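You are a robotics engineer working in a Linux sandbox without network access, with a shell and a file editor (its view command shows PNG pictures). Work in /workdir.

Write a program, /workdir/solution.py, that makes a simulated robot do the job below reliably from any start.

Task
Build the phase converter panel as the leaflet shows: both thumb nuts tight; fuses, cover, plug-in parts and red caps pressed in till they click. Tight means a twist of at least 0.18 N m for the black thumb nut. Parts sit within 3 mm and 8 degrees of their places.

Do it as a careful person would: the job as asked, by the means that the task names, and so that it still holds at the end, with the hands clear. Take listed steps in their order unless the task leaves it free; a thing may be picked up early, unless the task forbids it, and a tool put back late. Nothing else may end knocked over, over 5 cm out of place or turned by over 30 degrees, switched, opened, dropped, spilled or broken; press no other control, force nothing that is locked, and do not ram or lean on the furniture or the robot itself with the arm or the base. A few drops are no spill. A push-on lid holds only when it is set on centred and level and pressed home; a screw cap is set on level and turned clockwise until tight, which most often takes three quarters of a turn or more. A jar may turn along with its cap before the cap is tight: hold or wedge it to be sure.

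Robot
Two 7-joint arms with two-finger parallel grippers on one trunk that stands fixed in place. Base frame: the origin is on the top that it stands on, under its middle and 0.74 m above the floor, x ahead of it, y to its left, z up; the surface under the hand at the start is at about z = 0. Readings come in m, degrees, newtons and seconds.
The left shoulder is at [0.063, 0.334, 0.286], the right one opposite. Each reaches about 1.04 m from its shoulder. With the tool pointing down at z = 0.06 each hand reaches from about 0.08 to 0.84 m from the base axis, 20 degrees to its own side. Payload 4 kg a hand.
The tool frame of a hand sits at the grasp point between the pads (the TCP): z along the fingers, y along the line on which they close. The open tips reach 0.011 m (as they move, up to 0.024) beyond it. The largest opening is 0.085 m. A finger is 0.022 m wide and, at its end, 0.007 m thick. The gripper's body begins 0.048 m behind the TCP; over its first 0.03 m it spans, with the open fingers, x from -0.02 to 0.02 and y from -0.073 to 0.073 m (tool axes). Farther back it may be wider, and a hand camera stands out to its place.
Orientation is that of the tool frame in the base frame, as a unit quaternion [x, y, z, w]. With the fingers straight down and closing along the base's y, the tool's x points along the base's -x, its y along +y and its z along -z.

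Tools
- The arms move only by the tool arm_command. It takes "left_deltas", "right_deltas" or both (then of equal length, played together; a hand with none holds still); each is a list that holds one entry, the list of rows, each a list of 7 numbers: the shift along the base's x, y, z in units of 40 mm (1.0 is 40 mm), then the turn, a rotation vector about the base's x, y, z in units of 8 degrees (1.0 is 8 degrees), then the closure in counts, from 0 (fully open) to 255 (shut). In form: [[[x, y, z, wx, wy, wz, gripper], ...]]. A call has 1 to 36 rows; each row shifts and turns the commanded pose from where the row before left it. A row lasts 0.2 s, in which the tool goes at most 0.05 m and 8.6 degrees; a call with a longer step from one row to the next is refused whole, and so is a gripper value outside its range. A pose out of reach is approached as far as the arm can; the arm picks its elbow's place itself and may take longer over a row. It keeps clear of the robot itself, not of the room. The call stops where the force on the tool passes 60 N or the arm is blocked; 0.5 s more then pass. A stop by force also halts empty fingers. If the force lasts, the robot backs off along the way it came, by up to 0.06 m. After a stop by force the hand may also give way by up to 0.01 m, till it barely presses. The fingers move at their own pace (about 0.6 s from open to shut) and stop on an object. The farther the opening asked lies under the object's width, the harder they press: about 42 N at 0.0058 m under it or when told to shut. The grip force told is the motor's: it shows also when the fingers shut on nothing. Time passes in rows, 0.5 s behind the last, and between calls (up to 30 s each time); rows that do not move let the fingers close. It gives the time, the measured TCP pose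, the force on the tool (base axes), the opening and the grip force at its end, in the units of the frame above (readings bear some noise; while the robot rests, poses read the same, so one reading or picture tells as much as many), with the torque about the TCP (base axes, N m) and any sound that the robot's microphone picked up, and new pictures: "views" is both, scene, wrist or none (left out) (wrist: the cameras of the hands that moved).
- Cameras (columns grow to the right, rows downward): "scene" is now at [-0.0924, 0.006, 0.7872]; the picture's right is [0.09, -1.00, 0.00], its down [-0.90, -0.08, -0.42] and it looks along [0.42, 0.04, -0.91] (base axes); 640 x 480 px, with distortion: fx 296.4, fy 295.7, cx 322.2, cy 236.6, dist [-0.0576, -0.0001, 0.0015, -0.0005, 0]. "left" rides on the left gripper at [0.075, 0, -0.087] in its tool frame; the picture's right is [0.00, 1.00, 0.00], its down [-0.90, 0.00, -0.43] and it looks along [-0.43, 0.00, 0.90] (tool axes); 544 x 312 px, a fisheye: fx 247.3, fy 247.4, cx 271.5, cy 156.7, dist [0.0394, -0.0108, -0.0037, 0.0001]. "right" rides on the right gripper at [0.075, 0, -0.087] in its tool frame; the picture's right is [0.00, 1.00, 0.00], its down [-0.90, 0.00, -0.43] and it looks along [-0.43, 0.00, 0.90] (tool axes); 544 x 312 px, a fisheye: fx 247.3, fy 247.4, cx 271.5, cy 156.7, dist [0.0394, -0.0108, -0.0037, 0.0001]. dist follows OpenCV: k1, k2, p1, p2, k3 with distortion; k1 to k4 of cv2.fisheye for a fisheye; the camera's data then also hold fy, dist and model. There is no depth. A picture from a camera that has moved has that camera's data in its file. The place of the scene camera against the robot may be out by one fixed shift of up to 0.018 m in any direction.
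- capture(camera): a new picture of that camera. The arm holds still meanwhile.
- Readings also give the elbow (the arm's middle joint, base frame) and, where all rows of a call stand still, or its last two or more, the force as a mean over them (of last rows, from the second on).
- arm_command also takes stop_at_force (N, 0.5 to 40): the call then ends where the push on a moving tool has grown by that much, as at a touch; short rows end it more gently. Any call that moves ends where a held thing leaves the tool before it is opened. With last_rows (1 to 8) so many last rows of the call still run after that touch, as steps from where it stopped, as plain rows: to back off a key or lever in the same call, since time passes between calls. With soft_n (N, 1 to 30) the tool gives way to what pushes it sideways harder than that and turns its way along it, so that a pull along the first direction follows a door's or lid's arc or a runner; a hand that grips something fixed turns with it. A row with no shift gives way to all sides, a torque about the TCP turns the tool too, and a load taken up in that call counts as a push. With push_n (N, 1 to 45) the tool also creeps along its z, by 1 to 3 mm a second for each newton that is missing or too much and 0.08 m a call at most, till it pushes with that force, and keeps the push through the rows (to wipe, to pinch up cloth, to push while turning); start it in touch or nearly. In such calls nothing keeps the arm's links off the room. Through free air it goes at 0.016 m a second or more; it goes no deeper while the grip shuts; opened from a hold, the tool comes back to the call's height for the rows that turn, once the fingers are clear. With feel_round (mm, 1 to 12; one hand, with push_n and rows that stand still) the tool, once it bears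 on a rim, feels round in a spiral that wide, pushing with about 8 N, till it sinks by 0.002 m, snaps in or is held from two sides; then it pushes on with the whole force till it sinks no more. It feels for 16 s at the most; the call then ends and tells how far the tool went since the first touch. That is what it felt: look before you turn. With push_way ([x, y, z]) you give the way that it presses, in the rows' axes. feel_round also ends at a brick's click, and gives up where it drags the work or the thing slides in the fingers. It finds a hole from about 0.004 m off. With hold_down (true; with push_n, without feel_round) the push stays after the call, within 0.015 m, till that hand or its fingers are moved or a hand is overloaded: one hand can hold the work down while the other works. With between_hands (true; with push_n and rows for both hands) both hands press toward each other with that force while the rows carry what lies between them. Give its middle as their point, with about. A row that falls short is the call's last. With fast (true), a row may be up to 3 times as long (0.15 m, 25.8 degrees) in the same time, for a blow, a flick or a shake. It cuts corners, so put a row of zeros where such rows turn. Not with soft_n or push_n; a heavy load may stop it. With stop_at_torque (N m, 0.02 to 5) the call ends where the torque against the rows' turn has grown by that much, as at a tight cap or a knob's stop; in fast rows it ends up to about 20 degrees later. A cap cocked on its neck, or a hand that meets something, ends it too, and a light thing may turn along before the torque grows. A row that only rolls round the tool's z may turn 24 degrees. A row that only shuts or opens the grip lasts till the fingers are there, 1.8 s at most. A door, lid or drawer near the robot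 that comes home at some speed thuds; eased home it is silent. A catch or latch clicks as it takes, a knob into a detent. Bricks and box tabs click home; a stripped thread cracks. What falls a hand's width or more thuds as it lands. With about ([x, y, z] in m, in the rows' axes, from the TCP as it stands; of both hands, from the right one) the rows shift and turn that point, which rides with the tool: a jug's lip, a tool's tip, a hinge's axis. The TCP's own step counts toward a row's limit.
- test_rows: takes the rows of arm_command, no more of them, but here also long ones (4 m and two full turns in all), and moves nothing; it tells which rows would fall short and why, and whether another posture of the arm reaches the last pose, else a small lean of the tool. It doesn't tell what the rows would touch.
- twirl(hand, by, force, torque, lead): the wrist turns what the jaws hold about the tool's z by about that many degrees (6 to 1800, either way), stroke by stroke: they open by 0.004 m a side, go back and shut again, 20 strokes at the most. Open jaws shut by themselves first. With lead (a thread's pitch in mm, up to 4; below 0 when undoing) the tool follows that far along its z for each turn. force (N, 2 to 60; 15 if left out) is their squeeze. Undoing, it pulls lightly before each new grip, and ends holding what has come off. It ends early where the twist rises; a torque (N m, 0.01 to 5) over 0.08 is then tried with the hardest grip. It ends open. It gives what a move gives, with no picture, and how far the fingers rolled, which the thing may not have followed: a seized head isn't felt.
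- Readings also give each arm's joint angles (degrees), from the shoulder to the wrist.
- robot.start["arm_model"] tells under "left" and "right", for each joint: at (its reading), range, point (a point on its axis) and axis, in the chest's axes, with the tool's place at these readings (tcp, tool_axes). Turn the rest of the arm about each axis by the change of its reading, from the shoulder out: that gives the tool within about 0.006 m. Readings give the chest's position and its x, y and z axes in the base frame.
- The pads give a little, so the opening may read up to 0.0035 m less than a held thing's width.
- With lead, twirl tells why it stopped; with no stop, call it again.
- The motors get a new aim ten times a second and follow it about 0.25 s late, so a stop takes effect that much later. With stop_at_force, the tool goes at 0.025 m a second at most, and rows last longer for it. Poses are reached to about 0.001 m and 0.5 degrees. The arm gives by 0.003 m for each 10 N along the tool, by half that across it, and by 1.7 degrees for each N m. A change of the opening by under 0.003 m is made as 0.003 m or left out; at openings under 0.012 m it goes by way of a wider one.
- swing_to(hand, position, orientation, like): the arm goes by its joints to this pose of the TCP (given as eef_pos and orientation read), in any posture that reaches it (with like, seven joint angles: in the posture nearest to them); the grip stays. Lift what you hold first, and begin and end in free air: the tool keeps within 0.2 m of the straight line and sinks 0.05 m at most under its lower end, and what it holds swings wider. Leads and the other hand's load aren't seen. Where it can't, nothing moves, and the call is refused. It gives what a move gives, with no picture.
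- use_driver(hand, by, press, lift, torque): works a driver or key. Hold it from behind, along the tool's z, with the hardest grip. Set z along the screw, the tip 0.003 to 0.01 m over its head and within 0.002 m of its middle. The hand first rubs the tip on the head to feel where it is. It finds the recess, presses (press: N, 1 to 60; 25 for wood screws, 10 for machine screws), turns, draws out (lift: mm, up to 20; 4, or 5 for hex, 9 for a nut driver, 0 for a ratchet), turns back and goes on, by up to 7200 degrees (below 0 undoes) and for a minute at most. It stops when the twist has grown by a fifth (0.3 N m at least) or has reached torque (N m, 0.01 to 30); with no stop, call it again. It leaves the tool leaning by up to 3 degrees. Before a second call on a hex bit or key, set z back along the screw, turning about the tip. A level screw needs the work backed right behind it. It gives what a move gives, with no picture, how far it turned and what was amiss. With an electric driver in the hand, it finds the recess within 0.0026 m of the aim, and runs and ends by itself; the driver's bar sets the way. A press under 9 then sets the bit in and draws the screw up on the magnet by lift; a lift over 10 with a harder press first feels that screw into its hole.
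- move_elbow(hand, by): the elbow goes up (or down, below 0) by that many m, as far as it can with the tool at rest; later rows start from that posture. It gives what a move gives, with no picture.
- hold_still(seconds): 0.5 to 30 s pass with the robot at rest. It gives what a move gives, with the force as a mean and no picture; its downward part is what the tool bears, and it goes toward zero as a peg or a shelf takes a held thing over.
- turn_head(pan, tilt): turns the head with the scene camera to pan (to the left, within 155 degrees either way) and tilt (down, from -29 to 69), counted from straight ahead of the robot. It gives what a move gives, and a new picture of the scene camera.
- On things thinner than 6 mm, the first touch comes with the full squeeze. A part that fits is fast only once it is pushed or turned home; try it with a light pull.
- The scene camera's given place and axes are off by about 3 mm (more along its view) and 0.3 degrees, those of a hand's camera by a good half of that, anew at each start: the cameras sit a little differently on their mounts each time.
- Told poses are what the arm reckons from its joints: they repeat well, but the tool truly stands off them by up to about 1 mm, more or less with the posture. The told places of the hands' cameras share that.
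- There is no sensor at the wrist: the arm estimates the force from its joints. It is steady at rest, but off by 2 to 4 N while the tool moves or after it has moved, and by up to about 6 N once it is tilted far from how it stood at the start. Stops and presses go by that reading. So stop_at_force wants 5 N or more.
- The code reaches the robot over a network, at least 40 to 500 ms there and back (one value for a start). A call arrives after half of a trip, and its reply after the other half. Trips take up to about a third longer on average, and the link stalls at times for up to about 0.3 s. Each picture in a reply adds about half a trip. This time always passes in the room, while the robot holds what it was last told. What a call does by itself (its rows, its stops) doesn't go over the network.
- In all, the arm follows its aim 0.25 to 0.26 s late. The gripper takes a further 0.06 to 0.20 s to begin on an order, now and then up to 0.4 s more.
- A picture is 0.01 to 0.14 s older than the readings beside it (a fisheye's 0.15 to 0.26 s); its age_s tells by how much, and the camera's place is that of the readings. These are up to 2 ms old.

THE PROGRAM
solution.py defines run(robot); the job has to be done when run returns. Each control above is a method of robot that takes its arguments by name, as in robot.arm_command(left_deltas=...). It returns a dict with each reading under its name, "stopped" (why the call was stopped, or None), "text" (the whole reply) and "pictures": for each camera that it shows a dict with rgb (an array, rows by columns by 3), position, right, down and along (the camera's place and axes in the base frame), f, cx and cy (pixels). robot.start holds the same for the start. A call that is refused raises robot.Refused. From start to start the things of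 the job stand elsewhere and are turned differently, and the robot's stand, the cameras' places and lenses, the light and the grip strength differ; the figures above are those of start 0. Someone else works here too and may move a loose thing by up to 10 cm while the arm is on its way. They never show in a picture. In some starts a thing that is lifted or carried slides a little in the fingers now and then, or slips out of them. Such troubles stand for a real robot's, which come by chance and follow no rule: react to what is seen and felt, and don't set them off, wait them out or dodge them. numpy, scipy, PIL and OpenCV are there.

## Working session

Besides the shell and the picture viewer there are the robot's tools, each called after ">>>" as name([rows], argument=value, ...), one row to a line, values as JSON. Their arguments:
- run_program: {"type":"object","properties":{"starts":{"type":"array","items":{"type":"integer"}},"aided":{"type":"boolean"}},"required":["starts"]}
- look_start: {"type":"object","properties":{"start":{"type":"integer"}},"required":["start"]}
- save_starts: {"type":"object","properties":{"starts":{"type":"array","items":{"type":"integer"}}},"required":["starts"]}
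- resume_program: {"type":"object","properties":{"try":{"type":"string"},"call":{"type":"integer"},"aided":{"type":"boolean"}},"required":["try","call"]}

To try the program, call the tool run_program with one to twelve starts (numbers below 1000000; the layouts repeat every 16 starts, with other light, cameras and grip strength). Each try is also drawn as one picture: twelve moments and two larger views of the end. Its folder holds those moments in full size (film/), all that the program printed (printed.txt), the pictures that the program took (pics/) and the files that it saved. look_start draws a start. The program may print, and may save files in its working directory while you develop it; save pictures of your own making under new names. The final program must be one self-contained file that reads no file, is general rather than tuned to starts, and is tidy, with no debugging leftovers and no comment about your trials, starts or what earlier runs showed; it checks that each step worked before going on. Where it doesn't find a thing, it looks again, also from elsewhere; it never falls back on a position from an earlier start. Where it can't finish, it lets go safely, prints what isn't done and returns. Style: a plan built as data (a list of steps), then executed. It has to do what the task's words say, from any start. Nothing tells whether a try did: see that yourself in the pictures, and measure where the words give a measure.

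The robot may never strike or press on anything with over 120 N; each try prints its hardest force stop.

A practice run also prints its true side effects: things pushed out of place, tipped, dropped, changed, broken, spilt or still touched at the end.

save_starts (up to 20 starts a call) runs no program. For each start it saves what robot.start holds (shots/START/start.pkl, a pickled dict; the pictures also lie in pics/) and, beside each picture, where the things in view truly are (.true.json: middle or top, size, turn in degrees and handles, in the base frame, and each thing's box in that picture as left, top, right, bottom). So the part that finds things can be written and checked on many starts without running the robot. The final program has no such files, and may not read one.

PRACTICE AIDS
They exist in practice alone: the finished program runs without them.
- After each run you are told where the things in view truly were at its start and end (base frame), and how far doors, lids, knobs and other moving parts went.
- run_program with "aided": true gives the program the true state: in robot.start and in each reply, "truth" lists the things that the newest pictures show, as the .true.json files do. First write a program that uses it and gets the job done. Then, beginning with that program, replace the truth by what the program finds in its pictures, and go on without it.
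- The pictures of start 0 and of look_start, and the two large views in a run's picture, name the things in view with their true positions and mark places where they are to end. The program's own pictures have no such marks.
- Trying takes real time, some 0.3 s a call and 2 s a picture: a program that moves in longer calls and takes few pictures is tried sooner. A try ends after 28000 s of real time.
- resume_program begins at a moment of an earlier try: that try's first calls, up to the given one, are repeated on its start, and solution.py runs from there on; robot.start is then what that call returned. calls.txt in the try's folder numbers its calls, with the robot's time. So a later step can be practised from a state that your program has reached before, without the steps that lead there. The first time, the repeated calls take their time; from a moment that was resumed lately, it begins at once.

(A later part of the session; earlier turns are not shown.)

```bash
cd /workdir; cat src/h_world.py
```

```text
# ---------------------------------------------------------------------------------------------
# What is known of the bench
# ---------------------------------------------------------------------------------------------

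CELL = 0.005
CELLS = np.dstack([*np.mgrid[-0.3:1.0:CELL, -0.9:0.9:CELL], np.zeros((260, 360))])
UNSEEN, BARE, CLUTTERED = 0, 1, 2
FROM_SHOULDERS = np.array([length((CELLS - shoulder(side))[..., :2]) for side in SIDES])
ROBOT_FEET = np.minimum(FROM_SHOULDERS.min(axis=0), length(CELLS)) < 0.06
WITHIN_REACH = FROM_SHOULDERS.min(axis=0) < 0.72
NEARBY = np.moveaxis(np.mgrid[-0.19:0.19:CELL, -0.19:0.19:CELL, 0.005:0.14:CELL], 0, -1)
SLANTS = [np.eye(4)] + [turn(*24 * way) for way in RING[::3]]
CHASSIS_FIT = 0.48  # the score from which the chassis counts as found
DARK_CAN = -0.6  # the level of brightness under which a capacitor's can is black
CLEAR_LEAD = 25  # pixels by which one way round has to fit better than another


def cell_of(points):
    return np.round((points[..., :2] - CELLS[0, 0, :2]) / CELL).astype(int)


def best_of(kind, fits):
    """The best of some fits; a part more often rests as it will on the chassis than otherwise."""
    return max(fits, key=lambda fit: fit.evidence + 0.15 * fit.weight * kind.rests_as_usual(fit.pose))


class Thing:
    """A loose part as far as it is known."""

    def __init__(self, kind, pose, blur, guesses=()):
        self.kind, self.pose = kind, pose
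        self.blur = blur  # how far off its pose may be
        self.guesses = guesses  # the poses that its patch of colour allows
        self.sure = not guesses  # whether its model has been fitted to a picture that shows most of it
        self.misses = 0  # the close pictures that failed to show it
        self.shades = []  # how bright its can has looked, if it is a capacitor
        self.forget_looks()

    def forget_looks(self):
        self.pictures = []
        self.tried = []  # the sides from which it has been looked at, or was meant to be
        self.doubts = [self.pose[:3, 2]] if self.kind.keyed else []  # the ways that its label may face

    def open_doubts(self):
        """Those of the doubts that another look might clear."""
        return [face for face in self.doubts
                if face[2] > -0.5 and all(angle_between(face, side) > 62 for side in self.tried)]

    def needs_look(self):
        return self.misses or not self.sure or self.open_doubts() or (self.doubts and not self.pictures)

    @property
    def middle(self):
        return carry(self.pose, self.kind.middle)

    def tell_by_can(self, picture, colours, in_view):
        """The start capacitor is told from the run capacitors by its black can."""
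        if self.kind in (RUN_CAPACITOR, START_CAPACITOR):
            can, neck = (picture.silhouette([([prism], self.pose)]) for prism in self.kind.body)
            shown = can & in_view & ~grown(neck, 1)
            if shown.sum() > max(15, 0.3 * can.sum()):
                self.shades.append(np.percentile(colours.level[shown], 25))
                self.kind = START_CAPACITOR if np.mean(self.shades) < DARK_CAN else RUN_CAPACITOR


class World:
    def __init__(self, parts):
        self.parts = parts  # the kind of each part that the job has
        self.wall = self.leaflet = self.chassis = None
        self.half_width = 0.62  # of the work place, to either side of the leaflet's middle
        self.seated = []  # (kind, pose on the chassis)
        self.loose = []
        self.mistakes = []  # (kind, place) of patches that turned out to be something else
        self.ground = np.full(CELLS.shape[:2], UNSEEN)
        self.searched = np.zeros(CELLS.shape[:2], bool)  # where even a tall part would have shown
        self.last_loss = None

    def assembly(self, chassis=None):
        chassis = self.chassis if chassis is None else chassis
        return [(CHASSIS, chassis)] + [(kind.body, chassis @ seat) for kind, seat in self.seated]

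    def bodies(self):
        return self.assembly() + [(thing.kind.body, thing.pose) for thing in self.loose if thing.sure]

    def all_of(self, kind):
        return [thing for thing in self.loose if thing.kind is kind]

    def is_missing(self, kind):
        known = [other for other, _ in self.seated] + [thing.kind for thing in self.loose if thing.sure]
        return known.count(kind) < self.parts.count(kind)

    def aside(self, points):
        """How far points lie outside the work place, along the wall."""
        return np.abs((points - spot(self.leaflet)) @ self.wall[:3, 1]) - self.half_width

    def on_bench(self, points, beyond=0.0):
        ahead = points @ self.wall[:3, 0]
        inside = (ahead > -0.2) & (ahead < length(spot(self.wall)) - 0.01) & (self.aside(points) < beyond)
        return inside & (points[..., 0] > -0.03)

    def see_room(self, picture):
        """Finds the wall and the leaflet in a picture from the head."""
        in_view = ~picture.silhouette(balls=picture.balls, grow=3)
        colours = Colours(picture, in_view & (length(picture.ground - [0.25, 0, 0]) < 0.45))
        self.wall = find_wall(picture, colours, in_view)
        self.leaflet = find_leaflet(picture, colours, in_view, self.wall).pose

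    def fit_chassis(self, picture, play):
        """Fits the chassis where it was; if it isn't there, wherever its pattern shows."""
        def fitted(pose, play, reaches):
            return fit_pose([picture], CHASSIS, pose, play, None, self.assembly(pose)[1:], reaches)

        fits = [] if self.chassis is None else [fitted(self.chassis, play, (5, 3, 2))]
        if not fits or fits[0].score < CHASSIS_FIT:
            in_view = ~picture.silhouette(picture.hands, picture.balls, grow=3)
            colours = Colours(picture, in_view & (length(picture.ground - [0.25, 0, 0]) < 0.45))
            fits += [fitted(guess, (8, 8, *play[2:5], 3), (10, 5, 3, 2) if picture.fisheye else (4, 2, 2))
                     for guess in chassis_guesses(picture, colours, in_view, self.assembly(np.eye(4)))]
        best = max(fits, key=lambda fit: fit.evidence)
        return best if best.score >= CHASSIS_FIT and best.weight > 40 else None

    def see(self, picture):
        """Brings the loose parts and the map of the bare bench up to date with a picture."""
        eye = spot(picture.pose)
        slant = length(picture.ground[..., :2] - eye[:2]) / eye[2]
        outside = ~picture.shows(picture.pixels) | (slant > 1.9) | ~self.on_bench(picture.ground, 0.15)
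        outside |= picture.silhouette([(LEAFLET, self.leaflet), *self.assembly(), *picture.hands[1:]], grow=3)
        hidden = outside | picture.silhouette(picture.hands, picture.balls, grow=2)
        colours = Colours(picture, ~hidden)
        taken, bench = self._still_there(picture, colours, hidden), colours.tint("bench")
        for tint, kinds in KINDS_BY_TINT.items():
            barred = (hidden if tint in ("cream", "black") else outside) | taken
            for blob in sorted(blobs(picture, colours.tint(tint) & ~barred, hidden | taken), key=lambda b: -b.area):
                alone = blob.lies_on(bench, hidden | taken) > (0.6 if tint == "black" else 0.25)
                if alone and not taken[tuple(blob.centre[::-1].astype(int))]:
                    for thing in self._named(blob, kinds, colours, hidden | taken)[:1]:
                        self._note(thing)
                        taken |= picture.silhouette([(thing.kind.body, thing.pose)] * thing.sure, grow=2)
        self.loose = [thing for thing in self.loose if thing.sure or self.is_missing(thing.kind)]
        self._map(picture, colours, hidden)

    def _still_there(self, picture, colours, hidden):
        """Drops the parts that the picture shows to be gone; gives the pixels of those that need no new look."""
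        settled = []
        for thing in list(self.loose):
            nearer = [(other.kind.body, other.pose) for other in self.loose
                      if other is not thing and other.sure and other.middle[2] > thing.middle[2] - 0.01]
            plain = ~hidden & ~picture.silhouette(nearer, grow=1)
            due = picture.silhouette([(thing.kind.mark, thing.pose)]) & plain
            shown = due.sum() > 12 and picture.read_at(plain, carry(thing.pose, thing.kind.mark_points)).mean() > 0.6
            share = colours.tint(thing.kind.tint)[due].mean() if shown else 1
            if share < 0.12:
                self.lose(thing, thing.middle)
            elif thing.sure and share > 0.3 and thing.blur < 4 * picture.scale_at(thing.middle):
                settled.append((thing.kind.body, thing.pose))
                thing.tell_by_can(picture, colours, plain)
        return picture.silhouette(settled, grow=3)

    def _named(self, blob, kinds, colours, hidden):
        """The parts that a patch of colour may be, the likeliest first."""
        picture, found = blob.picture, []
        for kind in kinds:
            thing = self._shaped(blob, kind)
            if thing is None or self.aside(thing.middle) > 0 or self._is_buried(thing):
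                continue
            thing.tell_by_can(picture, colours, ~hidden)
            pixel = picture.scale_at(thing.middle)
            reaches = (6, 3, 2) if pixel < 2 * MM else (3, 2)
            fit = best_of(kind, self._fitted(thing, picture, thing.guesses[:6], reaches))
            if fit.score > thing.kind.good_fit and picture.read_at(~hidden, carry(fit.pose, kind.points)).mean() > 0.7:
                thing.pose, thing.blur, thing.sure = fit.pose, 3 * pixel, True
                thing.forget_looks()
            if not any(wrong is thing.kind and length(place - thing.middle) < 0.02 for wrong, place in self.mistakes):
                found.append((not thing.sure, -fit.evidence, thing))
        return [thing for *_, thing in sorted(found, key=lambda entry: entry[:2])]

    @staticmethod
    def _shaped(blob, kind):
        """A part of a kind as it would lie to make a patch of this size and shape, or None."""
        height = kind.mark[0].high
        if not 0.25 < blob.size(height) / kind.mark_size < 3.2:
            return None
        pixel = blob.picture.scale_at(blob.picture.on_level(blob.centre, height))
        matches = sorted((match for floor in kind.floors for match in blob.matches(kind, floor)),
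                         key=lambda match: match[0] - (0.7 * pixel + 0.5 * MM) * kind.rests_as_usual(match[1]))
        misfit, pose = matches[0]
        if misfit > pixel + (0.05 if kind is NUT else 0.1) * kind.radius:
            return None
        guesses = [pose for other, pose in matches if other < misfit + pixel + 2 * MM]
        return Thing(kind, pose, 1.5 * (misfit + pixel) + 2 * MM, guesses)

    def _is_buried(self, thing):
        """Whether a part's middle would lie inside the chassis or inside a part of another colour."""
        others = [(other.kind.body, other.pose) for other in self.loose
                  if other.sure and other.kind.tint != thing.kind.tint]
        return any(box_gaps(box_around(body[0].hull), carry(inverse(pose), [thing.middle])) < -3 * MM
                   for body, pose in [(CHASSIS, self.chassis), *others])

    def _note(self, new):
        """Adds a part, unless it is known already: then the better sighting counts."""
        same = [old for old in self.loose if old.kind.tint == new.kind.tint
                and length(new.middle - old.middle) < 0.012 + old.blur + new.blur]
        if not same:
            self.loose.append(new)
            return
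        old = min(same, key=lambda old: length(new.middle - old.middle))
        if new.sure or not old.sure:
            old.kind, old.pose, old.blur, old.sure, old.shades = new.kind, new.pose, new.blur, new.sure, new.shades
            old.forget_looks()
        old.guesses = new.guesses if new.kind is old.kind else ()

    def _fitted(self, thing, picture, starts, reaches):
        kind = thing.kind
        return [fit_pose([picture], kind.body, start, (5, 5, 0.3, 0, 0, 6), shift(*carry(start, kind.middle)),
                         self._around(thing), reaches) for start in map(kind.settled, starts)]

    def _around(self, thing):
        """The bodies that are known for sure near a part."""
        others = [(other.kind.body, other.pose) for other in self.loose
                  if other.sure and length(other.middle - thing.middle) > 0.012]
        return [(body, pose) for body, pose in self.assembly() + others if length(spot(pose) - thing.middle) < 0.2]

    def _map(self, picture, colours, hidden):
        parts = picture.silhouette([(thing.kind.body, thing.pose) for thing in self.loose if thing.sure], grow=4)
        odd = cv2.medianBlur((~colours.tint("bench") & ~parts & ~hidden).astype(np.uint8), 3)
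        state = np.where(hidden | parts, UNSEEN, BARE + odd).astype(np.uint8)
        seen = picture.read_at(state, CELLS)
        self.ground = np.where(seen == UNSEEN, self.ground, seen)
        self.searched |= picture.read_at(~hidden, CELLS) & picture.read_at(~hidden, CELLS + 0.08 * Z)

    def measure(self, thing, picture):
        """Fits a part to a close picture in each way that it could lie; tells whether it is there."""
        kind = thing.kind
        fits = self._fitted(thing, picture, [thing.pose, *thing.guesses[:8]], (6, 3, 2))
        if max(fit.score for fit in fits) < kind.good_fit + 0.05:
            starts = [kind.resting(up, *thing.middle[:2], yaw) for up in kind.ups
                      for yaw in (YAWS[:1] if kind.round and abs(up[2]) else YAWS[::3])]
            fits += self._fitted(thing, picture, starts, (10, 5, 3, 2))
        best = best_of(kind, fits)
        if best.score < (0.85 if thing.sure else 1) * kind.good_fit or best.weight < 8:
            return False
        if length(carry(best.pose, kind.middle) - thing.middle) > thing.blur + 3 * MM:
            thing.forget_looks()
        thing.pictures = [*thing.pictures[-2:], picture]
        thing.tried.append(spot(picture.pose) - thing.middle)
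        thing.pose = self._way_round(thing, best.pose) if kind.keyed else best.pose
        thing.blur, thing.guesses, thing.sure = MM, (), True
        return True

    def _way_round(self, thing, pose):
        """Tells by its label and its cut edge how a plug-in part lies in the block that it fills."""
        poses = thing.kind.look_alikes(pose)
        misfits = sum(paint_misfits(seen, thing.kind.body, poses, self._around(thing)) for seen in thing.pictures)
        if not thing.doubts:
            misfits -= [2 * CLEAR_LEAD * (length(turn_between(thing.pose, pose)) < 30) for pose in poses]
        few = np.argsort(misfits)[:6]
        fits = self._fitted(thing, thing.pictures[-1], [poses[index] for index in few], (3, 2))
        misfits = misfits[few] - [fit.evidence for fit in fits]
        likely = [fits[index].pose for index in np.argsort(misfits) if misfits[index] < misfits.min() + CLEAR_LEAD]
        tops = [pose[:3, 2] for pose in likely]
        thing.doubts = tops if any(angle_between(tops[0], top) > 45 for top in tops) else []
        if thing.doubts and not thing.open_doubts():
            return min(likely, key=lambda pose: length(turn_between(thing.pose, pose)))
        return likely[0]

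    def in_hand(self, kind, held, picture):
        """How a part sits in the fingers now; they let it slide and turn only between their pads."""
        def fitted(x=0, z=0, play=(1, 0.3, 0.8, 0.5, 0.4, 0.5)):
            slid = shift(x * MM, 0, z * MM) @ held
            frame = picture.tool @ shift(*carry(slid, kind.middle))
            return fit_pose([picture], kind.body, picture.tool @ slid, play, frame, self.bodies())

        fit = fitted()
        if fit.score < 0.75:
            others = [fitted(x, z) for x in (-10, -5, 0, 5, 10) for z in (0, 4, 8)]
            others += [fitted(play=(3, 0.3, 3, 0.5, 6, 0.5))] * (fit.score < 0.4)
            best = max(others, key=lambda other: other.score)
            if best.score > max(0.6, fit.score + max(0.15, 8 / (best.weight + 1))):
                fit = best
        return inverse(picture.tool) @ fit.pose if fit.score > 0.4 else held

    def see_askew(self, kind, place, pictures):
        """Searches pictures of a place from several sides for a part that lies on something, at any slant."""
        patches = [self._unexplained(picture, kind.tint) for picture in pictures]

        def votes(points):
            return sum(picture.read_at(patch, points) * 1.0 for picture, patch in zip(pictures, patches)) ** 2

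        def best_from(poses):
            return max((fit_pose(pictures, kind.body, pose, (6, 6, 6, 10, 10, 10), shift(*carry(pose, kind.middle)),
                                 self.bodies(), (8, 5, 3, 2)) for pose in poses), key=lambda fit: fit.evidence)

        space, mark = place * [1, 1, 0] + NEARBY, skin(kind.mark[:1], 5 * MM)
        density = gaussian_filter(votes(space) * self.on_bench(space), np.sqrt(kind.mark_size) / 4 / CELL)
        centre = shift(*space[np.unravel_index(density.argmax(), density.shape)])
        starts = []
        for up in kind.ups:
            poses = [centre @ slant @ kind.resting(up, 0, 0, yaw) for slant in SLANTS
                     for yaw in (YAWS[:1] if kind.round and abs(up[2]) else YAWS[::2])]
            poses = [shift(*spot(centre) - carry(pose, mark.mean(axis=0))) @ pose for pose in poses]
            starts += sorted(poses, key=lambda pose: -votes(carry(pose, mark)).mean())[:20]
        best = best_from(starts)
        best = best_from(kind.look_alikes(best.pose))
        if best.score > kind.good_fit and best.weight > 20:
            self._note(Thing(kind, best.pose, 3 * MM))

    def _unexplained(self, picture, tint):
        """The pixels of a colour that nothing known accounts for."""
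        in_view = picture.shows(picture.pixels) & ~picture.silhouette(picture.hands, picture.balls, grow=2)
        colours = Colours(picture, in_view & self.on_bench(picture.ground) & ~picture.silhouette(self.assembly()))
        alike = [([prism for prism in body if length(np.subtract(COLOURS[prism.colour], COLOURS[tint])) < 60], pose)
                 for body, pose in self.bodies()]
        return colours.tint(tint) & in_view & ~picture.silhouette(alike, grow=1)

    def shows_seated(self, kind, seat, picture):
        chassis = fit_pose([picture], CHASSIS, self.chassis, (2, 2, 0, 0, 0, 1), None,
                           [*self.assembly()[1:], (kind.body, self.chassis @ seat)], (5, 3, 2))
        if chassis.score > CHASSIS_FIT and chassis.weight > 80:
            self.chassis = chassis.pose
        fit = fit_pose([picture], kind.body, self.chassis @ seat, (1, 1, 1, 1, 1, 1), None, self.bodies(), (4, 2))
        return fit.score > 0.35

    def lose(self, thing, place):
        """Notes that a part is no longer where it was, and near which place to search for it."""
        if thing in self.loose:
            self.loose.remove(thing)
        self.last_loss = place
        self.searched &= length(CELLS[..., :2] - place[:2]) > 0.2

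    def next_search(self):
        """The most promising place on the bench that has not been searched, or None."""
        taken = self._covered([carry(self.leaflet, LEAFLET_POINTS)]) | ROBOT_FEET
        unknown = self.on_bench(CELLS) & WITHIN_REACH & ~taken & ~self.searched
        density = cv2.GaussianBlur(unknown.astype(np.float32), (0, 0), 0.04 / CELL) * unknown
        if density.max() < 0.08:
            return None
        centre = spot(self.chassis) if self.last_loss is None else self.last_loss
        merit = (density > 0.08) * (0.3 + density) / (0.25 + length(CELLS - centre))
        return CELLS[np.unravel_index(merit.argmax(), merit.shape)]

    @staticmethod
    def _covered(clouds):
        """The cells that lie under some clouds of points."""
        cells = np.zeros(CELLS.shape[:2], np.uint8)
        for points in clouds:
            cv2.fillConvexPoly(cells, cv2.convexHull(cell_of(points)[:, ::-1].astype(np.int32)), 1)
        return cells > 0

    def clutter(self):
        """Points on top of whatever else lies on the bench; what is wide is taken to be tall too."""
        odd = cv2.morphologyEx((self.ground == CLUTTERED).astype(np.uint8), cv2.MORPH_OPEN, np.ones((2, 2)))
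        inside = cv2.distanceTransform(odd, cv2.DIST_L2, 3) * CELL
        heights = np.clip(0.022 + 3 * (inside - 0.035), 0.022, 0.3)
        return CELLS[odd > 0] + heights[odd > 0, None] * Z

    def openness(self):
        """For each cell, how far it is from the leaflet, the wall and the edges of the work place."""
        inside = self.on_bench(CELLS) & ~self._covered([carry(self.leaflet, LEAFLET_POINTS)])
        return cv2.distanceTransform(inside.astype(np.uint8), cv2.DIST_L2, 5) * CELL

    def room(self, thing):
        """For each cell, how far the bench around it is free for a part to be set down."""
        others = [carry(other.pose, other.kind.points) for other in self.loose if other is not thing]
        bare = (self.ground == BARE) | grown(self._covered([carry(thing.pose, thing.kind.points)]), 2)
        bare = cv2.medianBlur((bare & (self.ground != CLUTTERED)).astype(np.uint8), 3) > 0
        taken = self._covered([carry(self.chassis, CHASSIS_POINTS), carry(self.leaflet, LEAFLET_POINTS), *others])
        free = bare & ~taken & ~ROBOT_FEET & self.on_bench(CELLS - 0.06 * self.wall[:3, 0])
        return cv2.distanceTransform(free.astype(np.uint8), cv2.DIST_L2, 5) * CELL
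```

```bash
cd /workdir; cat src/g_find.py; sed -n 1,40p runs/030_start223/log.txt | cut -c1-250; echo ------; sed -n 1,40p runs/029_start207/log.txt | cut -c1-250; grep -n "white con" runs/029_start207/log.txt | cut -c1-200 | head -30
```

```text
# ---------------------------------------------------------------------------------------------
# Finding things in a picture
# ---------------------------------------------------------------------------------------------

COMPASS = RING[::2, :2]
YAWS = np.arange(0, 360, 7.5)


def top_view(picture, image, frame, half_x, half_y, step):
    """An image laid onto the plane z = 0 of a frame (rows along its x), and the points of the plane."""
    grid = np.mgrid[-half_x:half_x + step / 2:step, -half_y:half_y + step / 2:step]
    points = carry(frame, np.dstack([*grid, 0 * grid[0]]))
    pixels = picture.project(points)
    return sample(image.astype(np.float32), pixels) * picture.shows(pixels), points


def find_wall(picture, colours, in_view):
    """The frame of the wall's foot: its x points into the wall, which is where wood meets the bench."""
    wood, bench = (cv2.medianBlur(colours.tint(tint).astype(np.uint8), 9) * in_view for tint in ("wood", "bench"))
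    votes, points = top_view(picture, wood - 0.15 * bench, shift(0.4), 0.7, 0.9, 0.008)
    border = top_view(picture, grown(wood, 2) & grown(bench, 2), shift(0.4), 0.7, 0.9, 0.008)[0]
    places, best = np.arange(0.3, 1.5, 0.004), (-np.inf, 0, 0)
    for heading in np.arange(-80, 80, 0.5):
        ahead = points @ turn(z=heading)[:3, 0]
        sums, along = (np.histogram(ahead, places - 0.002, weights=image)[0] for image in (votes, border))
        merit = np.cumsum(sums[::-1])[::-1] + 20 * gaussian_filter(along, 1.5)
        best = max(best, (merit.max(), heading, places[merit.argmax()]))
    return turn(z=best[1]) @ shift(best[2])


def find_leaflet(picture, colours, in_view, wall):
    """The leaflet leans toward the wall; it is found by its bright lower edge."""
    step, frame = 0.004, wall @ shift(-0.2)
    paper = np.clip(colours.level, 0, 0.25) * (colours.chroma < 0.15) * in_view
    paper, points = top_view(picture, paper, frame, 0.16, 0.9, step)
    half = round(0.215 / step)
    edge = np.zeros((17, 2 * half + 17), np.float32)
    edge[:8], edge[9:] = -1, -1
    edge[9:, 8:-8] = 1
    edge[9:11] *= 3
    edge[6:8] *= 3
    answer = cv2.filter2D(paper, -1, edge, borderType=cv2.BORDER_CONSTANT)
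    foot = points[np.unravel_index(answer.argmax(), answer.shape)]
    foot = shift(*foot) @ turn(z=bearing(wall[:3, 0]) - 90)
    fits = [fit_pose([picture], LEAFLET, foot @ shift(0, y) @ turn(x=LEAFLET_SLOPE), (15, 15, 0, 0, 0, 3), foot,
                     reaches=(8, 4, 2)) for y in (-0.02, 0, 0.02)]
    return max(fits, key=lambda fit: fit.score)


def chassis_guesses(picture, colours, in_view, assembly):
    """The poses at which the pattern of the chassis, with what is on it, matches the picture best."""
    step, half = 0.004, 45
    grid = np.mgrid[-half:half + 1, -half:half + 1].reshape(2, -1).T * step
    eye = np.array([0, 0, 3.0])
    _, colour, owner = cast(assembly, eye, unit(np.column_stack([grid, 0 * grid[:, 0]]) - eye))
    shade = np.log(colour.mean(axis=1))
    pattern = np.where(owner >= 0, shade - shade[owner >= 0].mean(), 0).astype(np.float32)
    pattern = pattern.reshape(2 * half + 1, -1)
    seen, points = top_view(picture, np.clip(colours.level, -1.2, 0.2) * in_view,
                            shift(0.3, 0, 0.036), 0.6, 0.85, step)
    guesses = []
    for yaw in range(0, 360, 6):
        turned = cv2.warpAffine(pattern, cv2.getRotationMatrix2D((half, half), yaw, 1), pattern.shape)
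        cover = (np.abs(turned) > 0).astype(np.float32)
        total, square = (cv2.filter2D(image, -1, cover) for image in (seen, seen ** 2))
        spread = np.sqrt(np.maximum(square - total ** 2 / cover.sum(), 0) + 0.02 * cover.sum())
        answer = cv2.filter2D(seen, -1, turned - cover * turned.sum() / cover.sum()) / spread
        where = points[np.unravel_index(answer.argmax(), answer.shape)]
        guesses.append((answer.max(), yaw, shift(*where[:2]) @ turn(z=yaw)))
    return [pose for _, _, pose in sorted(guesses, key=lambda guess: -guess[0])[:4]]


class Blob:
    """A patch of one colour, told by how far its shadow on a floor reaches in each direction."""

    def __init__(self, picture, contour, hidden):
        self.picture, self.outline = picture, contour[:, 0].astype(float)
        self.open = hidden[contour[:, 0, 1], contour[:, 0, 0]]
        self.centre = (self.outline.min(axis=0) + self.outline.max(axis=0)) / 2
        self.area = cv2.contourArea(contour) + len(contour) / 2

    def lies_on(self, bench, hidden):
        """The share of its surroundings, where these are in view, that is bare bench."""
        ring = self.outline + 5 * unit(self.outline - self.centre)
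        column, row = np.clip(np.round(ring), 0, self.picture.size - 1).astype(int).T
        return (np.sum(bench[row, column] & ~hidden[row, column]) + 1) / (np.sum(~hidden[row, column]) + 2)

    def size(self, height):
        """Its area in square metres, were it so high above the bench."""
        return self.area * self.picture.scale_at(self.picture.on_level(self.centre, height)) ** 2

    def matches(self, kind, floor):
        """(misfit in metres, pose) for each way that a kind of part could lie here, the best first."""
        eye = spot(self.picture.pose)
        reaches = self.picture.on_level(self.outline, floor)[:, :2] @ COMPASS.T
        reach = reaches.max(axis=0)
        pixel = self.picture.scale_at(self.picture.on_level(self.centre, floor))
        cut = np.any(self.open[:, None] & (reaches > reach - 1.5 * pixel), axis=0)
        if kind.tint == "cream":  # its sides are too like the bench to count on
            cut |= COMPASS @ unit(eye - self.picture.on_level(self.centre, floor))[:2] > 0.15
        weights = np.where(cut, 0.1, 1)
        solve = np.linalg.pinv(COMPASS * weights[:, None]) * weights
        found = []
        for up in kind.ups:
            yaws = YAWS[:1] if kind.round and abs(up[2]) > 0.5 else YAWS
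            mark = carry(kind.resting(up, 0, 0, 0, floor), kind.mark_points)
            turns = Rotation.from_euler("z", yaws[:, None], degrees=True).as_matrix()
            flat = (mark @ turns.transpose(0, 2, 1))[..., :2]
            zoom = (eye[2] - floor) / np.maximum(eye[2] - mark[:, 2:], 0.02)
            places = np.tile(self.picture.on_level(self.centre, mark[:, 2].mean())[:2], (len(yaws), 1))
            for _ in range(3):
                shadow = eye[:2] + (flat + places[:, None] - eye[:2]) * zoom
                gaps = reach - (shadow @ COMPASS.T).max(axis=1)
                places = places + gaps @ solve.T / zoom.mean()
            gaps = gaps - np.clip(gaps @ weights / weights.sum(), -pixel, pixel)[:, None]
            gaps = np.where(cut & (gaps < 0), 0.15 * gaps, gaps)
            misfits = np.sqrt(np.mean(gaps ** 2, axis=1)) / zoom.mean()
            dips = (misfits <= np.roll(misfits, 1)) & (misfits <= np.roll(misfits, -1))
            found += [(misfit, kind.resting(up, *place, yaw, floor))
                      for misfit, place, yaw in zip(misfits[dips], places[dips], yaws[dips])]
        return sorted(found, key=lambda match: match[0])


def blobs(picture, mask, hidden):
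    mask = cv2.morphologyEx(mask.astype(np.uint8), cv2.MORPH_OPEN, np.ones((3, 3)))
    contours = cv2.findContours(mask, cv2.RETR_EXTERNAL, cv2.CHAIN_APPROX_NONE)[0]
    near_hidden = grown(hidden, 2)
    return [Blob(picture, contour, near_hidden) for contour in contours]


[1|1]  travel left [116,645,380] lean 0 q [80,1,-0,92,0,87,-90] cost 0.0
[3|15]  travel right [116,-645,380] lean 0 q [-80,1,0,92,0,87,90] cost 0.0
[6|30]   chassis 0.82/593 
[6|30]  travel right [274,103,205] lean 0 q [64,29,0,88,0,64,34] cost 8.8
[9|40]   chassis 0.76/1123 d[5.8,1.2,-1.2] r[-0,0.1,-0]
[9|40]  travel right [196,103,205] lean 0 q [73,25,0,94,0,61,-77] cost 6.7
[11|48]   chassis 0.77/1113 d[-0.6,-4.6,-1.1] r[-0.2,-0,0.1]
[11|48]  travel right [235,35,205] lean 0 q [64,19,0,103,0,58,154] cost 7.5
[14|62]   chassis 0.77/1225 d[4,1.1,-0.8] r[-0.3,-0.3,-0.1]
[14|62]  travel right [116,-645,380] lean 0 q [-80,1,0,92,0,87,90] cost 0.0
[16|70]  travel left [284,101,205] lean 0 q [-46,9,0,117,0,54,-76] cost 8.8
[19|78]   chassis 0.77/1118 d[-2.6,0.3,1.7] r[-0.1,0.2,-0]
[19|78]  travel left [205,101,205] lean 0 q [-58,3,0,125,0,53,152] cost 7.5
[22|92]   chassis 0.79/1168 d[0.6,-0.9,2.3] r[0,-0.3,0.1]
[22|92]  travel left [244,33,205] lean 0 q [-58,13,0,113,0,55,32] cost 6.8
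[24|100]   chassis 0.79/1243 d[0.4,0.1,2.1] r[-0.1,-0.2,-0.2]
[24|100] mounts 6 [('[0.5,-0.2,1.8]', '[0.13,-0.01,0.03]'), ('[1.8,0.8,-0.7]', '[-0.03,0.12,0.16]')] [242,78.8,0] 14.74 0.88
[24|100]   see ?fuse cove [184,-393,24] up[0, 0, 1] z0 | +clamp str [294,448,16] up[0, 0, 1] z-69 | +green ter [434,-118,20] up[0, -1, 0] z-107 | +blue rela [371,-387,17] up[1, 0, 0] z-164 | +red cap [136,251,8] up[0, 0, 1] z56 | +red cap [461,427,8]
[24|100]   see ~green ter [435,-112,10] up[1, 0, 0] z-126
[24|100]   see ?fuse cove [167,-352,24] up[0, 0, 1] z0
[24|100] == press in the first fuse 83s
[24|100]  plan fuse ('left', 0, '0.0', 'seat') 0.3s
[24|100]  travel left [162,-100,126] lean 0 q [-77,30,0,103,-0,47,-9] cost 0.0
[26|108]   measure True fuse [162,-102,7] up[1, 0, 0] z113 moved [-0,-0,0] best 0.94/42 of 3 doubts 0 []
[26|108]  plan fuse ('left', 0, '0.0', 'seat') 0.3s
[30|115]   down False d[0.3,-0.1,0.2] r[0.3,-0,-0] F -0.7
[32|118]   took 13.9 14.0
[32|118]  travel left [264,43,156] lean 0 q [-55,18,0,117,0,45,21] cost 0.0
[34|121]   in hand 0.94 0.85/25 d[-0.6,0.3,-0.4] r[0,-0.1,0.3]
[34|121]   chassis 0.80/1093 d[-0.1,-0.2,-0] r[-0,-0,0]
[37|126]   down False d[-0.4,0.2,-0.6] r[-0.1,0.2,0.2] F -0.4
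[38|128]    ! arm_command stopped in row 1 (left hand): TOUCHi None 
[38|128]   touch True d[0.1,-0.4,10.4] r[-0.1,0.2,0] [-52,28,-2,122,2,30,19]
[40|138]    ! arm_command stopped in row 2 (left hand): it sank and bears again, or is held from two sides; the commanded pose is now th None 
[40|138]   FEEL d[-0.1,0.3,-2.2] r[0.3,-0.5,0.1] 1.7
[40|138]   entered True d[0,-0.1,4.2] r[0.2,-0.4,0.1] [-53,28,-2,122,2,29,18]
[44|142]    ! arm_command None snap 
[44|142]   push True 6.4:2 4.2:7 4.2:12 4.2:16 -0.0:11
[48|146]   seated True 0.76/49 d[-0.3,-0.4,-0.7] r[-0.1,-0,-0.1] chassis 0.80/1182 d[0.2,-0.3,-0] r[-0,-0,-0]
[48|146] ## Done: press in the first fuse.
------
[1|1]  travel left [116,645,380] lean 0 q [80,1,-0,92,0,87,-90] cost 0.0
[3|16]  travel right [116,-645,380] lean 0 q [-80,1,0,92,0,87,90] cost 0.0
[6|30]   chassis 0.83/646 
[6|30]  travel right [283,105,205] lean 0 q [63,29,0,87,0,64,33] cost 8.8
[9|41]   chassis 0.76/1113 d[-2.4,-3.1,0.1] r[-0.3,0.2,0.1]
[9|41]  travel right [204,105,205] lean 0 q [72,26,0,93,0,61,-78] cost 6.7
[11|49]   chassis 0.78/1172 d[-1.2,-1.8,0.1] r[-0.2,-0,0.1]
[11|49]  travel right [244,37,205] lean 0 q [63,20,0,102,0,58,153] cost 7.5
[14|63]   chassis 0.78/1249 d[1.8,-0.7,0.5] r[-0.5,-0.1,-0.2]
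[14|63]  travel right [116,-645,380] lean 0 q [-80,1,0,92,0,87,90] cost 0.0
[16|72]  travel left [281,99,205] lean 0 q [-46,9,0,117,0,54,-76] cost 8.8
[19|80]   chassis 0.77/1126 d[0.7,4.6,-0.9] r[0,-0.1,0.2]
[19|80]  travel left [203,99,205] lean 0 q [-58,3,-0,125,0,53,152] cost 7.5
[22|95]   chassis 0.78/1127 d[-2.9,-2,-0.1] r[0.1,0.1,0.1]
[22|95]  travel left [242,31,205] lean 0 q [-59,13,0,112,0,55,31] cost 6.8
[24|103]   chassis 0.78/1224 d[3.3,-2.1,-0.1] r[-0.5,-0.2,-0.1]
[24|103] mounts 6 [('[1.1,0.6,0.4]', '[-0.23,0.01,0.05]'), ('[0.4,0.6,0.6]', '[-0.02,0.1,-0.08]')] [241.4,78.5,0] 14.75 1.48
[24|103]   see ?fuse cove [181,-395,24] up[0, 0, 1] z0 | +clamp str [295,448,16] up[0, 0, 1] z-70 | +green ter [434,-113,10] up[1, 0, 0] z48 | +blue rela [367,-388,17] up[1, 0, 0] z-164 | +red cap [137,253,8] up[0, 0, 1] z46 | +red cap [463,426,8] up
[24|103]   see ?fuse cove [167,-352,24] up[0, 0, 1] z0
[24|103] == press in the first fuse 83s
[24|103]  plan fuse ('left', 0, '0.0', 'seat') 0.3s
[24|103]  travel left [162,-102,126] lean 0 q [-77,30,0,102,0,47,-8] cost 0.0
[26|111]   measure True fuse [163,-100,7] up[1, 0, 0] z113 moved [0,0,0] best 0.93/39 of 3 doubts 0 []
[26|111]  plan fuse ('left', 0, '0.0', 'seat') 0.3s
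[30|119]   down False d[-0,0.4,-0.1] r[-0.3,0,-0] F -0.2
[32|122] ## Trying again: the fingers did not close on the fuse as they should.
[33|124]  plan fuse ('left', 0, '0.0', 'seat') 0.3s
[33|124]  travel left [339,-148,126] lean 0 q [-60,42,0,79,0,59,-31] cost 0.0
[36|129]   see ?fuse cove [142,-414,24] up[0, 0, 1] z0
[36|129]   measure True fuse [338,-148,7] up[1, 0, 0] z152 moved [-0.5,0.3,0] best 0.91/42 of 3 doubts 0 []
[36|129]  plan fuse ('left', 0, '0.0', 'seat') 0.2s
[40|137]   down False d[-0,0.2,-0] r[-0.1,-0.2,-0] F 0.2
[42|140]   took 13.7 14.0
[42|140]  travel left [263,43,156] lean 0 q [-55,18,0,117,-0,45,21] cost 0.0
[44|145]   in hand 0.07 0.81/27 d[-0.5,0.2,-0.6] r[0,-0.1,0.2]
[44|145]   chassis 0.78/1052 d[0.3,1.2,0] r[-0,-0,0]
[44|145]   see -fuse [163,-100,7] up[1, 0, 0] z113 | +fuse [107,-67,7] up[1, 0, 0] z-34
[47|151]   down False d[-0.4,0.7,-0.3] r[0.1,0.2,-0.1] F -0.1
[48|153]    ! arm_command stopped in row 2 (left hand): TOUCHi None 
[48|153]   touch True d[0.1,-0.5,7.5] r[0.1,0.2,-0.1] [-52,28,-2,122,2,29,19]
18:[24|103]   see ?fuse cove [181,-395,24] up[0, 0, 1] z0 | +clamp str [295,448,16] up[0, 0, 1] z-70 | +green ter [434,-113,10] up[1, 0, 0] z48 | +blue rela [367,-388,17] up[1, 0, 0] z-164 | +red cap 
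228:[344|847]   measure True white con [63,-126,22] up[1, 0, 0] z107 moved [1.4,0.3,-0] best 0.94/80 of 111 doubts 3 []
230:[346|854]   measure True white con [63,-126,22] up[1, 0, 0] z107 moved [0.1,-0.3,-0.1] best 0.93/76 of 7 doubts 3 []
233:[351|873]   measure True white con [62,-126,22] up[1, 0, 0] z107 moved [-1,0.1,-0.1] best 0.88/82 of 7 doubts 0 []
234:[351|873]  plan white con ('left', 0, '0.0', 'white con [220,-300,22] up[1, 0, 0] z90') 1.0s
236:[353|878]   measure True white con [62,-125,22] up[1, 0, 0] z107 moved [-0.1,0.5,-0.1] best 0.88/92 of 7 doubts 0 []
237:[353|878]  plan white con ('left', 0, '0.0', 'white con [220,-300,22] up[1, 0, 0] z90') 0.6s
240:[359|890] ## Trying again: the white contactor slipped out of the fingers.
243:[363|902]   see +white con [59,-118,22] up[1, 0, 0] z-46
246:[367|916]   measure True white con [57,-118,22] up[1, 0, 0] z134 moved [-1.5,-0,-0.1] best 0.95/84 of 15 doubts 0 []
247:[367|916]  plan white con ('left', 15, '0.0', 'white con [220,-300,22] up[1, 0, 0] z-60') 0.8s
249:[369|920]   measure True white con [58,-118,21] up[1, 0, 0] z134 moved [0.3,0.1,-0.3] best 0.92/92 of 7 doubts 0 []
250:[369|920]  plan white con ('left', 15, '0.0', 'white con [220,-300,22] up[1, 0, 0] z-60') 0.6s
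253:[375|932] ## Trying again: the white contactor slipped out of the fingers.
257:[381|947]   see +white con [89,-141,22] up[1, 0, 0] z134
259:[383|951]   measure True white con [89,-140,22] up[1, 0, 0] z134 moved [-0.3,0.2,-0] best 0.86/100 of 15 doubts 2 []
262:[387|962]   measure True white con [88,-141,22] up[1, 0, 0] z134 moved [-0.8,-0.2,-0] best 0.95/84 of 7 doubts 0 []
263:[387|962]  plan white con ('left', 0, '0.0', 'white con [220,-300,22] up[1, 0, 0] z90') 1.3s
265:[389|967]   measure True white con [88,-141,21] up[1, 0, 0] z134 moved [-0.3,0.1,-0.2] best 0.90/92 of 7 doubts 0 []
266:[389|967]  plan white con ('left', 0, '0.0', 'white con [220,-300,22] up[1, 0, 0] z90') 0.6s
274:[404|997]  plan white con ('left', 42, '0.6', 'white con [220,-300,28] up[0, 0, 1] z-84') 0.3s
277:[409|1008]   measure True white con [220,-301,22] up[1, 0, 0] z90 moved [-0,-0,-0] best 0.86/110 of 15 doubts 0 []
278:[409|1008]  plan white con ('left', 42, '0.5', 'white con [220,-295,28] up[0, 0, 1] z15') 0.4s
286:[426|1046]  plan white con ('left', 0, '0.0', 'seat') 0.2s
288:[429|1052]   measure True white con [220,-297,27] up[0, 0, 1] z-133 moved [-0,0,-0] best 0.93/118 of 15 doubts 0 []
289:[429|1052]  plan white con ('left', 0, '0.0', 'seat') 0.2s
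```

```bash
cd /workdir; sed -n 18p runs/029_start207/log.txt; echo; sed -n 18p runs/030_start223/log.txt; echo; grep -n "white" runs/030_start223/log.txt | head -5| cut -c1-300; ls runs/030_start223/pics | head -30; cat dev/rl.py; cat dev/lib.py
```

```text
[24|103]   see ?fuse cove [181,-395,24] up[0, 0, 1] z0 | +clamp str [295,448,16] up[0, 0, 1] z-70 | +green ter [434,-113,10] up[1, 0, 0] z48 | +blue rela [367,-388,17] up[1, 0, 0] z-164 | +red cap [137,253,8] up[0, 0, 1] z46 | +red cap [463,426,8] up[0, 0, -1] z15 | +red cap [600,384,8] up[0, 0, -1] z19 | +fuse [98,-237,7] up[1, 0, 0] z-80 | +fuse [161,-101,7] up[1, 0, 0] z105 | +fuse [335,-149,7] up[1, 0, 0] z-24 | +white con [61,-125,27] up[0, 1, 0] z108 | +run capac [493,335,43] up[0, 0, 1] z133 | +run capac [414,272,43] up[0, 0, 1] z131 | +start cap [462,517,43] up[0, 0, 1] z-165 | +thumb nut [361,-222,8] up[0, 0, 1] z122 | +thumb nut [496,-91,8] up[0, 0, 1] z157

[24|100]   see ?fuse cove [184,-393,24] up[0, 0, 1] z0 | +clamp str [294,448,16] up[0, 0, 1] z-69 | +green ter [434,-118,20] up[0, -1, 0] z-107 | +blue rela [371,-387,17] up[1, 0, 0] z-164 | +red cap [136,251,8] up[0, 0, 1] z56 | +red cap [461,427,8] up[0, 0, -1] z21 | +red cap [600,387,8] up[0, 0, 1] z71 | +fuse [101,-237,7] up[1, 0, 0] z100 | +fuse [162,-101,7] up[1, 0, 0] z-73 | +fuse [337,-149,7] up[1, 0, 0] z-23 | +white con [60,-127,27] up[0, 1, 0] z106 | +run capac [492,337,43] up[0, 0, 1] z113 | +run capac [414,273,43] up[0, 0, 1] z150 | +start cap [460,518,43] up[0, 0, 1] z-163 | +thumb nut [363,-221,8] up[0, 0, 1] z147 | +thumb nut [498,-89,8] up[0, 0, 1] z149

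18:[24|100]   see ?fuse cove [184,-393,24] up[0, 0, 1] z0 | +clamp str [294,448,16] up[0, 0, 1] z-69 | +green ter [434,-118,20] up[0, -1, 0] z-107 | +blue rela [371,-387,17] up[1, 0, 0] z-164 | +red cap [136,251,8] up[0, 0, 1] z56 | +red cap [461,427,8] up[0, 0, -1] z21 | +red cap [600,387,8] up[0, 
237:[340|760]   see ?white con [671,301,29] up[0, 0, 0] z142
239:[343|774]   measure True white con [676,298,28] up[0, 0, -1] z119 moved [5.6,-3.3,-1.4] best 0.59/71 of 127 doubts 0 []
240:[343|774] ## COAX white contactor None
241:[343|774]  plan white con None 14.7s
000_left.json
000_left.png
000_right.json
000_right.png
000_scene.json
000_scene.png
001_scene.json
001_scene.png
010_scene.json
010_scene.png
014_right.json
014_right.png
017_right.json
017_right.png
022_right.json
022_right.png
029_left.json
029_left.png
034_left.json
034_left.png
037_left.json
037_left.png
040_left.json
040_left.png
049_left.json
049_left.png
067_left.json
067_left.png
070_left.json
070_left.png
"""replay helpers: pictures of a run with their snapshots"""
from lib import *
KN={k.name:k for k in (FUSE,COVER,BLOCK,RELAY,CONTACTOR,RUN_CAPACITOR,START_CAPACITOR,STRAP,NUT,CAP)}
class Run:
    def __init__(s,n,st='*'):
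        s.dir=sorted(glob.glob(f'/workdir/runs/{int(n):03d}_start{st}'))[0]; s.start=int(s.dir.split('start')[-1])
        s.snaps=pickle.load(open(s.dir+'/snaps.pkl','rb'))
        s.files=sorted([f for f in glob.glob(s.dir+'/pics/*.png') if not os.path.basename(f).startswith('000_')],key=lambda f:int(os.path.basename(f).split('_')[0]))
        assert len(s.files)==len(s.snaps),(len(s.files),len(s.snaps))
    def at(s,n): return min(range(len(s.snaps)),key=lambda i:abs(s.snaps[i]['n']-n))
    def pic(s,i,load=True):
        d=s.snaps[i]; p=Picture(cam.load(s.files[i]),balls=d['balls']); p.pose=d['pose']; p.told=d['told']; p.n=d['n']; p.side=d['side']
        if d['tool'] is not None:
            p.tool=d['tool']; p.hands=[(hand_shadow(d['width']),p.tool)]
            if d['load'] and load: p.hands.append((KN[d['load'][0]].body,p.tool@d['load'][1]))
        return p
    def world(s,i):
        d=s.snaps[i]; w=World(PARTS); w.wall,w.leaflet,w.chassis=d['wall'],d['leaflet'],d['chassis']
        w.seated=[(KN[k],P) for k,P in d['seated']]; w.loose=[Thing(KN[l[0]],l[1],l[2],() if l[-1] is not False else [l[1]]) for l in d['loose']]
        w.ground=cv2.imdecode(d['ground'],0).astype(int); return w
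def raw(p,k=1,flip=True):
    im=cv2.resize(p.rgb,None,fx=k,fy=k,interpolation=cv2.INTER_CUBIC).clip(0,255).astype(np.uint8)
    return np.ascontiguousarray(im[::-1,::-1]) if p.fisheye and flip else im
def label(im,t):
    cv2.putText(im,str(t),(4,14),0,0.5,(255,255,0),1,cv2.LINE_AA); return im
def crop(p,c,half=70,k=3):
    u,v=p.project(np.array(c,float)); M=np.array([[k,0,k*(half-u)],[0,k,k*(half-v)]],float)
    im=cv2.warpAffine(p.rgb,M,(int(2*half*k),)*2,flags=cv2.INTER_CUBIC).clip(0,255).astype(np.uint8)
    return np.ascontiguousarray(im[::-1,::-1]) if p.fisheye else im
class FakeRobot:
    Refused=Exception
def builder(R,i):
    d=R.snaps[i]; st={}
    for s,q in d['postures'].items():
        T=arm_at(s,q)[0]; st.update({s+'_eef_pos':spot(T),s+'_orientation':Rotation.from_matrix(T[:3,:3]).as_quat(),s+'_joint angles':q*JOINT_SIGNS[s],s+'_width':.085,s+'_wrist_force':[0,0,0]})
    r=FakeRobot(); r.start=st; b=Builder(r,PARTS); b.world=R.world(i); b.choose_parks(); return b
import glob, os, sys, json, pickle
os.environ['OMP_NUM_THREADS']=os.environ['OPENBLAS_NUM_THREADS']='1'
_src=''.join(open(f).read() for f in sorted(glob.glob('/workdir/src/*.py')))
if not os.path.exists('/workdir/dev/whole.py') or open('/workdir/dev/whole.py').read()!=_src:
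    open('/workdir/dev/whole.tmp%d'%os.getpid(),'w').write(_src); os.replace('/workdir/dev/whole.tmp%d'%os.getpid(),'/workdir/dev/whole.py')
sys.dont_write_bytecode=True
from whole import *
import cam, mont
from mont import grid, save
NOM=np.eye(4); NOM[:3,:3]=Rotation.from_matrix(np.array([[0,1,0],[-0.902,0,-0.4317],[-0.4317,0,0.902]]).T).as_matrix(); NOM[:3,3]=[0.0745,0,-0.0875]
def pic(f,w=0.085):
    p=Picture(cam.load(f)); p.name=f
    if p.fisheye:
        p.tool=p.told@inverse(NOM); p.hands=[(hand_shadow(w),p.tool)]
    return p
def draw(p,body,pose,others=(),half=None,k=3,centre=None,reach=2,flip=True):
    e=Edges(p,body,pose,others)
    if half is None: M=np.array([[k,0,(k-1)/2],[0,k,(k-1)/2]],float); size=tuple(int(v*k) for v in p.size)
    else:
        u,v=p.project(spot(pose) if centre is None else centre); M=np.array([[k,0,k*(half-u)],[0,k,k*(half-v)]],float); size=(int(2*half*k),)*2
    im=cv2.warpAffine(p.rgb,M,size,flags=cv2.INTER_CUBIC).clip(0,255); im=(255*(im/255)**0.75).astype(np.uint8)
    if len(e.points):
        e.search(pose,reach); px=e.lay(pose)[0]; m=e.misses(pose)[0]
        for q,w,r in zip(px,e.weight,m):
            c=(0,255,0) if w>0.1 and abs(r)<0.7 else (255,255,0) if w>0.1 and abs(r)<1.5 else (255,0,255)
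            cv2.circle(im,tuple(np.round((M@[*q,1])*8).astype(int)),9,c,-1,cv2.LINE_AA,3)
    return np.ascontiguousarray(im[::-1,::-1]) if p.fisheye and flip else im
def logged(f):
    out=[]
    for d,tool,cp,w,tag in pickle.load(open(f,'rb')):
        p=Picture(d); p.tool=tool; p.told=p.pose=cp; p.hands=[(hand_shadow(w),tool)]; p.tag=tag; p.width=w; out.append(p)
    return out
def flat(p,pose,w,h,res=0.15):
    """the plane z=0 of a pose, x right, y up"""
    u,v=np.meshgrid(np.arange(-w/2,w/2,res),np.arange(h/2,-h/2,-res)); X=carry(pose,np.stack([u,v,0*u],-1)*MM); m=p.project(X).astype(np.float32)
    im=cv2.remap(p.rgb,m[...,0],m[...,1],cv2.INTER_CUBIC).clip(0,255); im=(255*(im/255)**0.7).astype(np.uint8)
    for x in range(-int(w//10)*5,int(w/2)+1,5):
        for y in range(-int(h//10)*5,int(h/2)+1,5): cv2.circle(im,(int((x+w/2)/res),int((h/2-y)/res)),2 if x%10==0 and y%10==0 else 1,(255,0,255) if x or y else (0,255,255),-1)
    return im

KINDOF={'run capacitor':RUN_CAPACITOR,'start capacitor':START_CAPACITOR,'brown clamp strap':STRAP,'red terminal cap':CAP,'black thumb nut':NUT,'white contactor':CONTACTOR,'blue start relay':RELAY,'green terminal block':BLOCK,'cartridge fuse':FUSE}
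def truth(s):
    T={}
    for f in glob.glob(f'/workdir/shots/{s%16}/pics/*.true.json'):
        for t in json.load(open(f))['things']: T[(t['name'],tuple(t['centre']))]=t
    return list(T.values())
def true_chassis(s):
    t=[t for t in truth(s) if 'chassis' in t['name']][0]; return shift(*t['centre'][:2])@turn(z=t['yaw'])
PARTS=[s.kind for s in PLAN]
```

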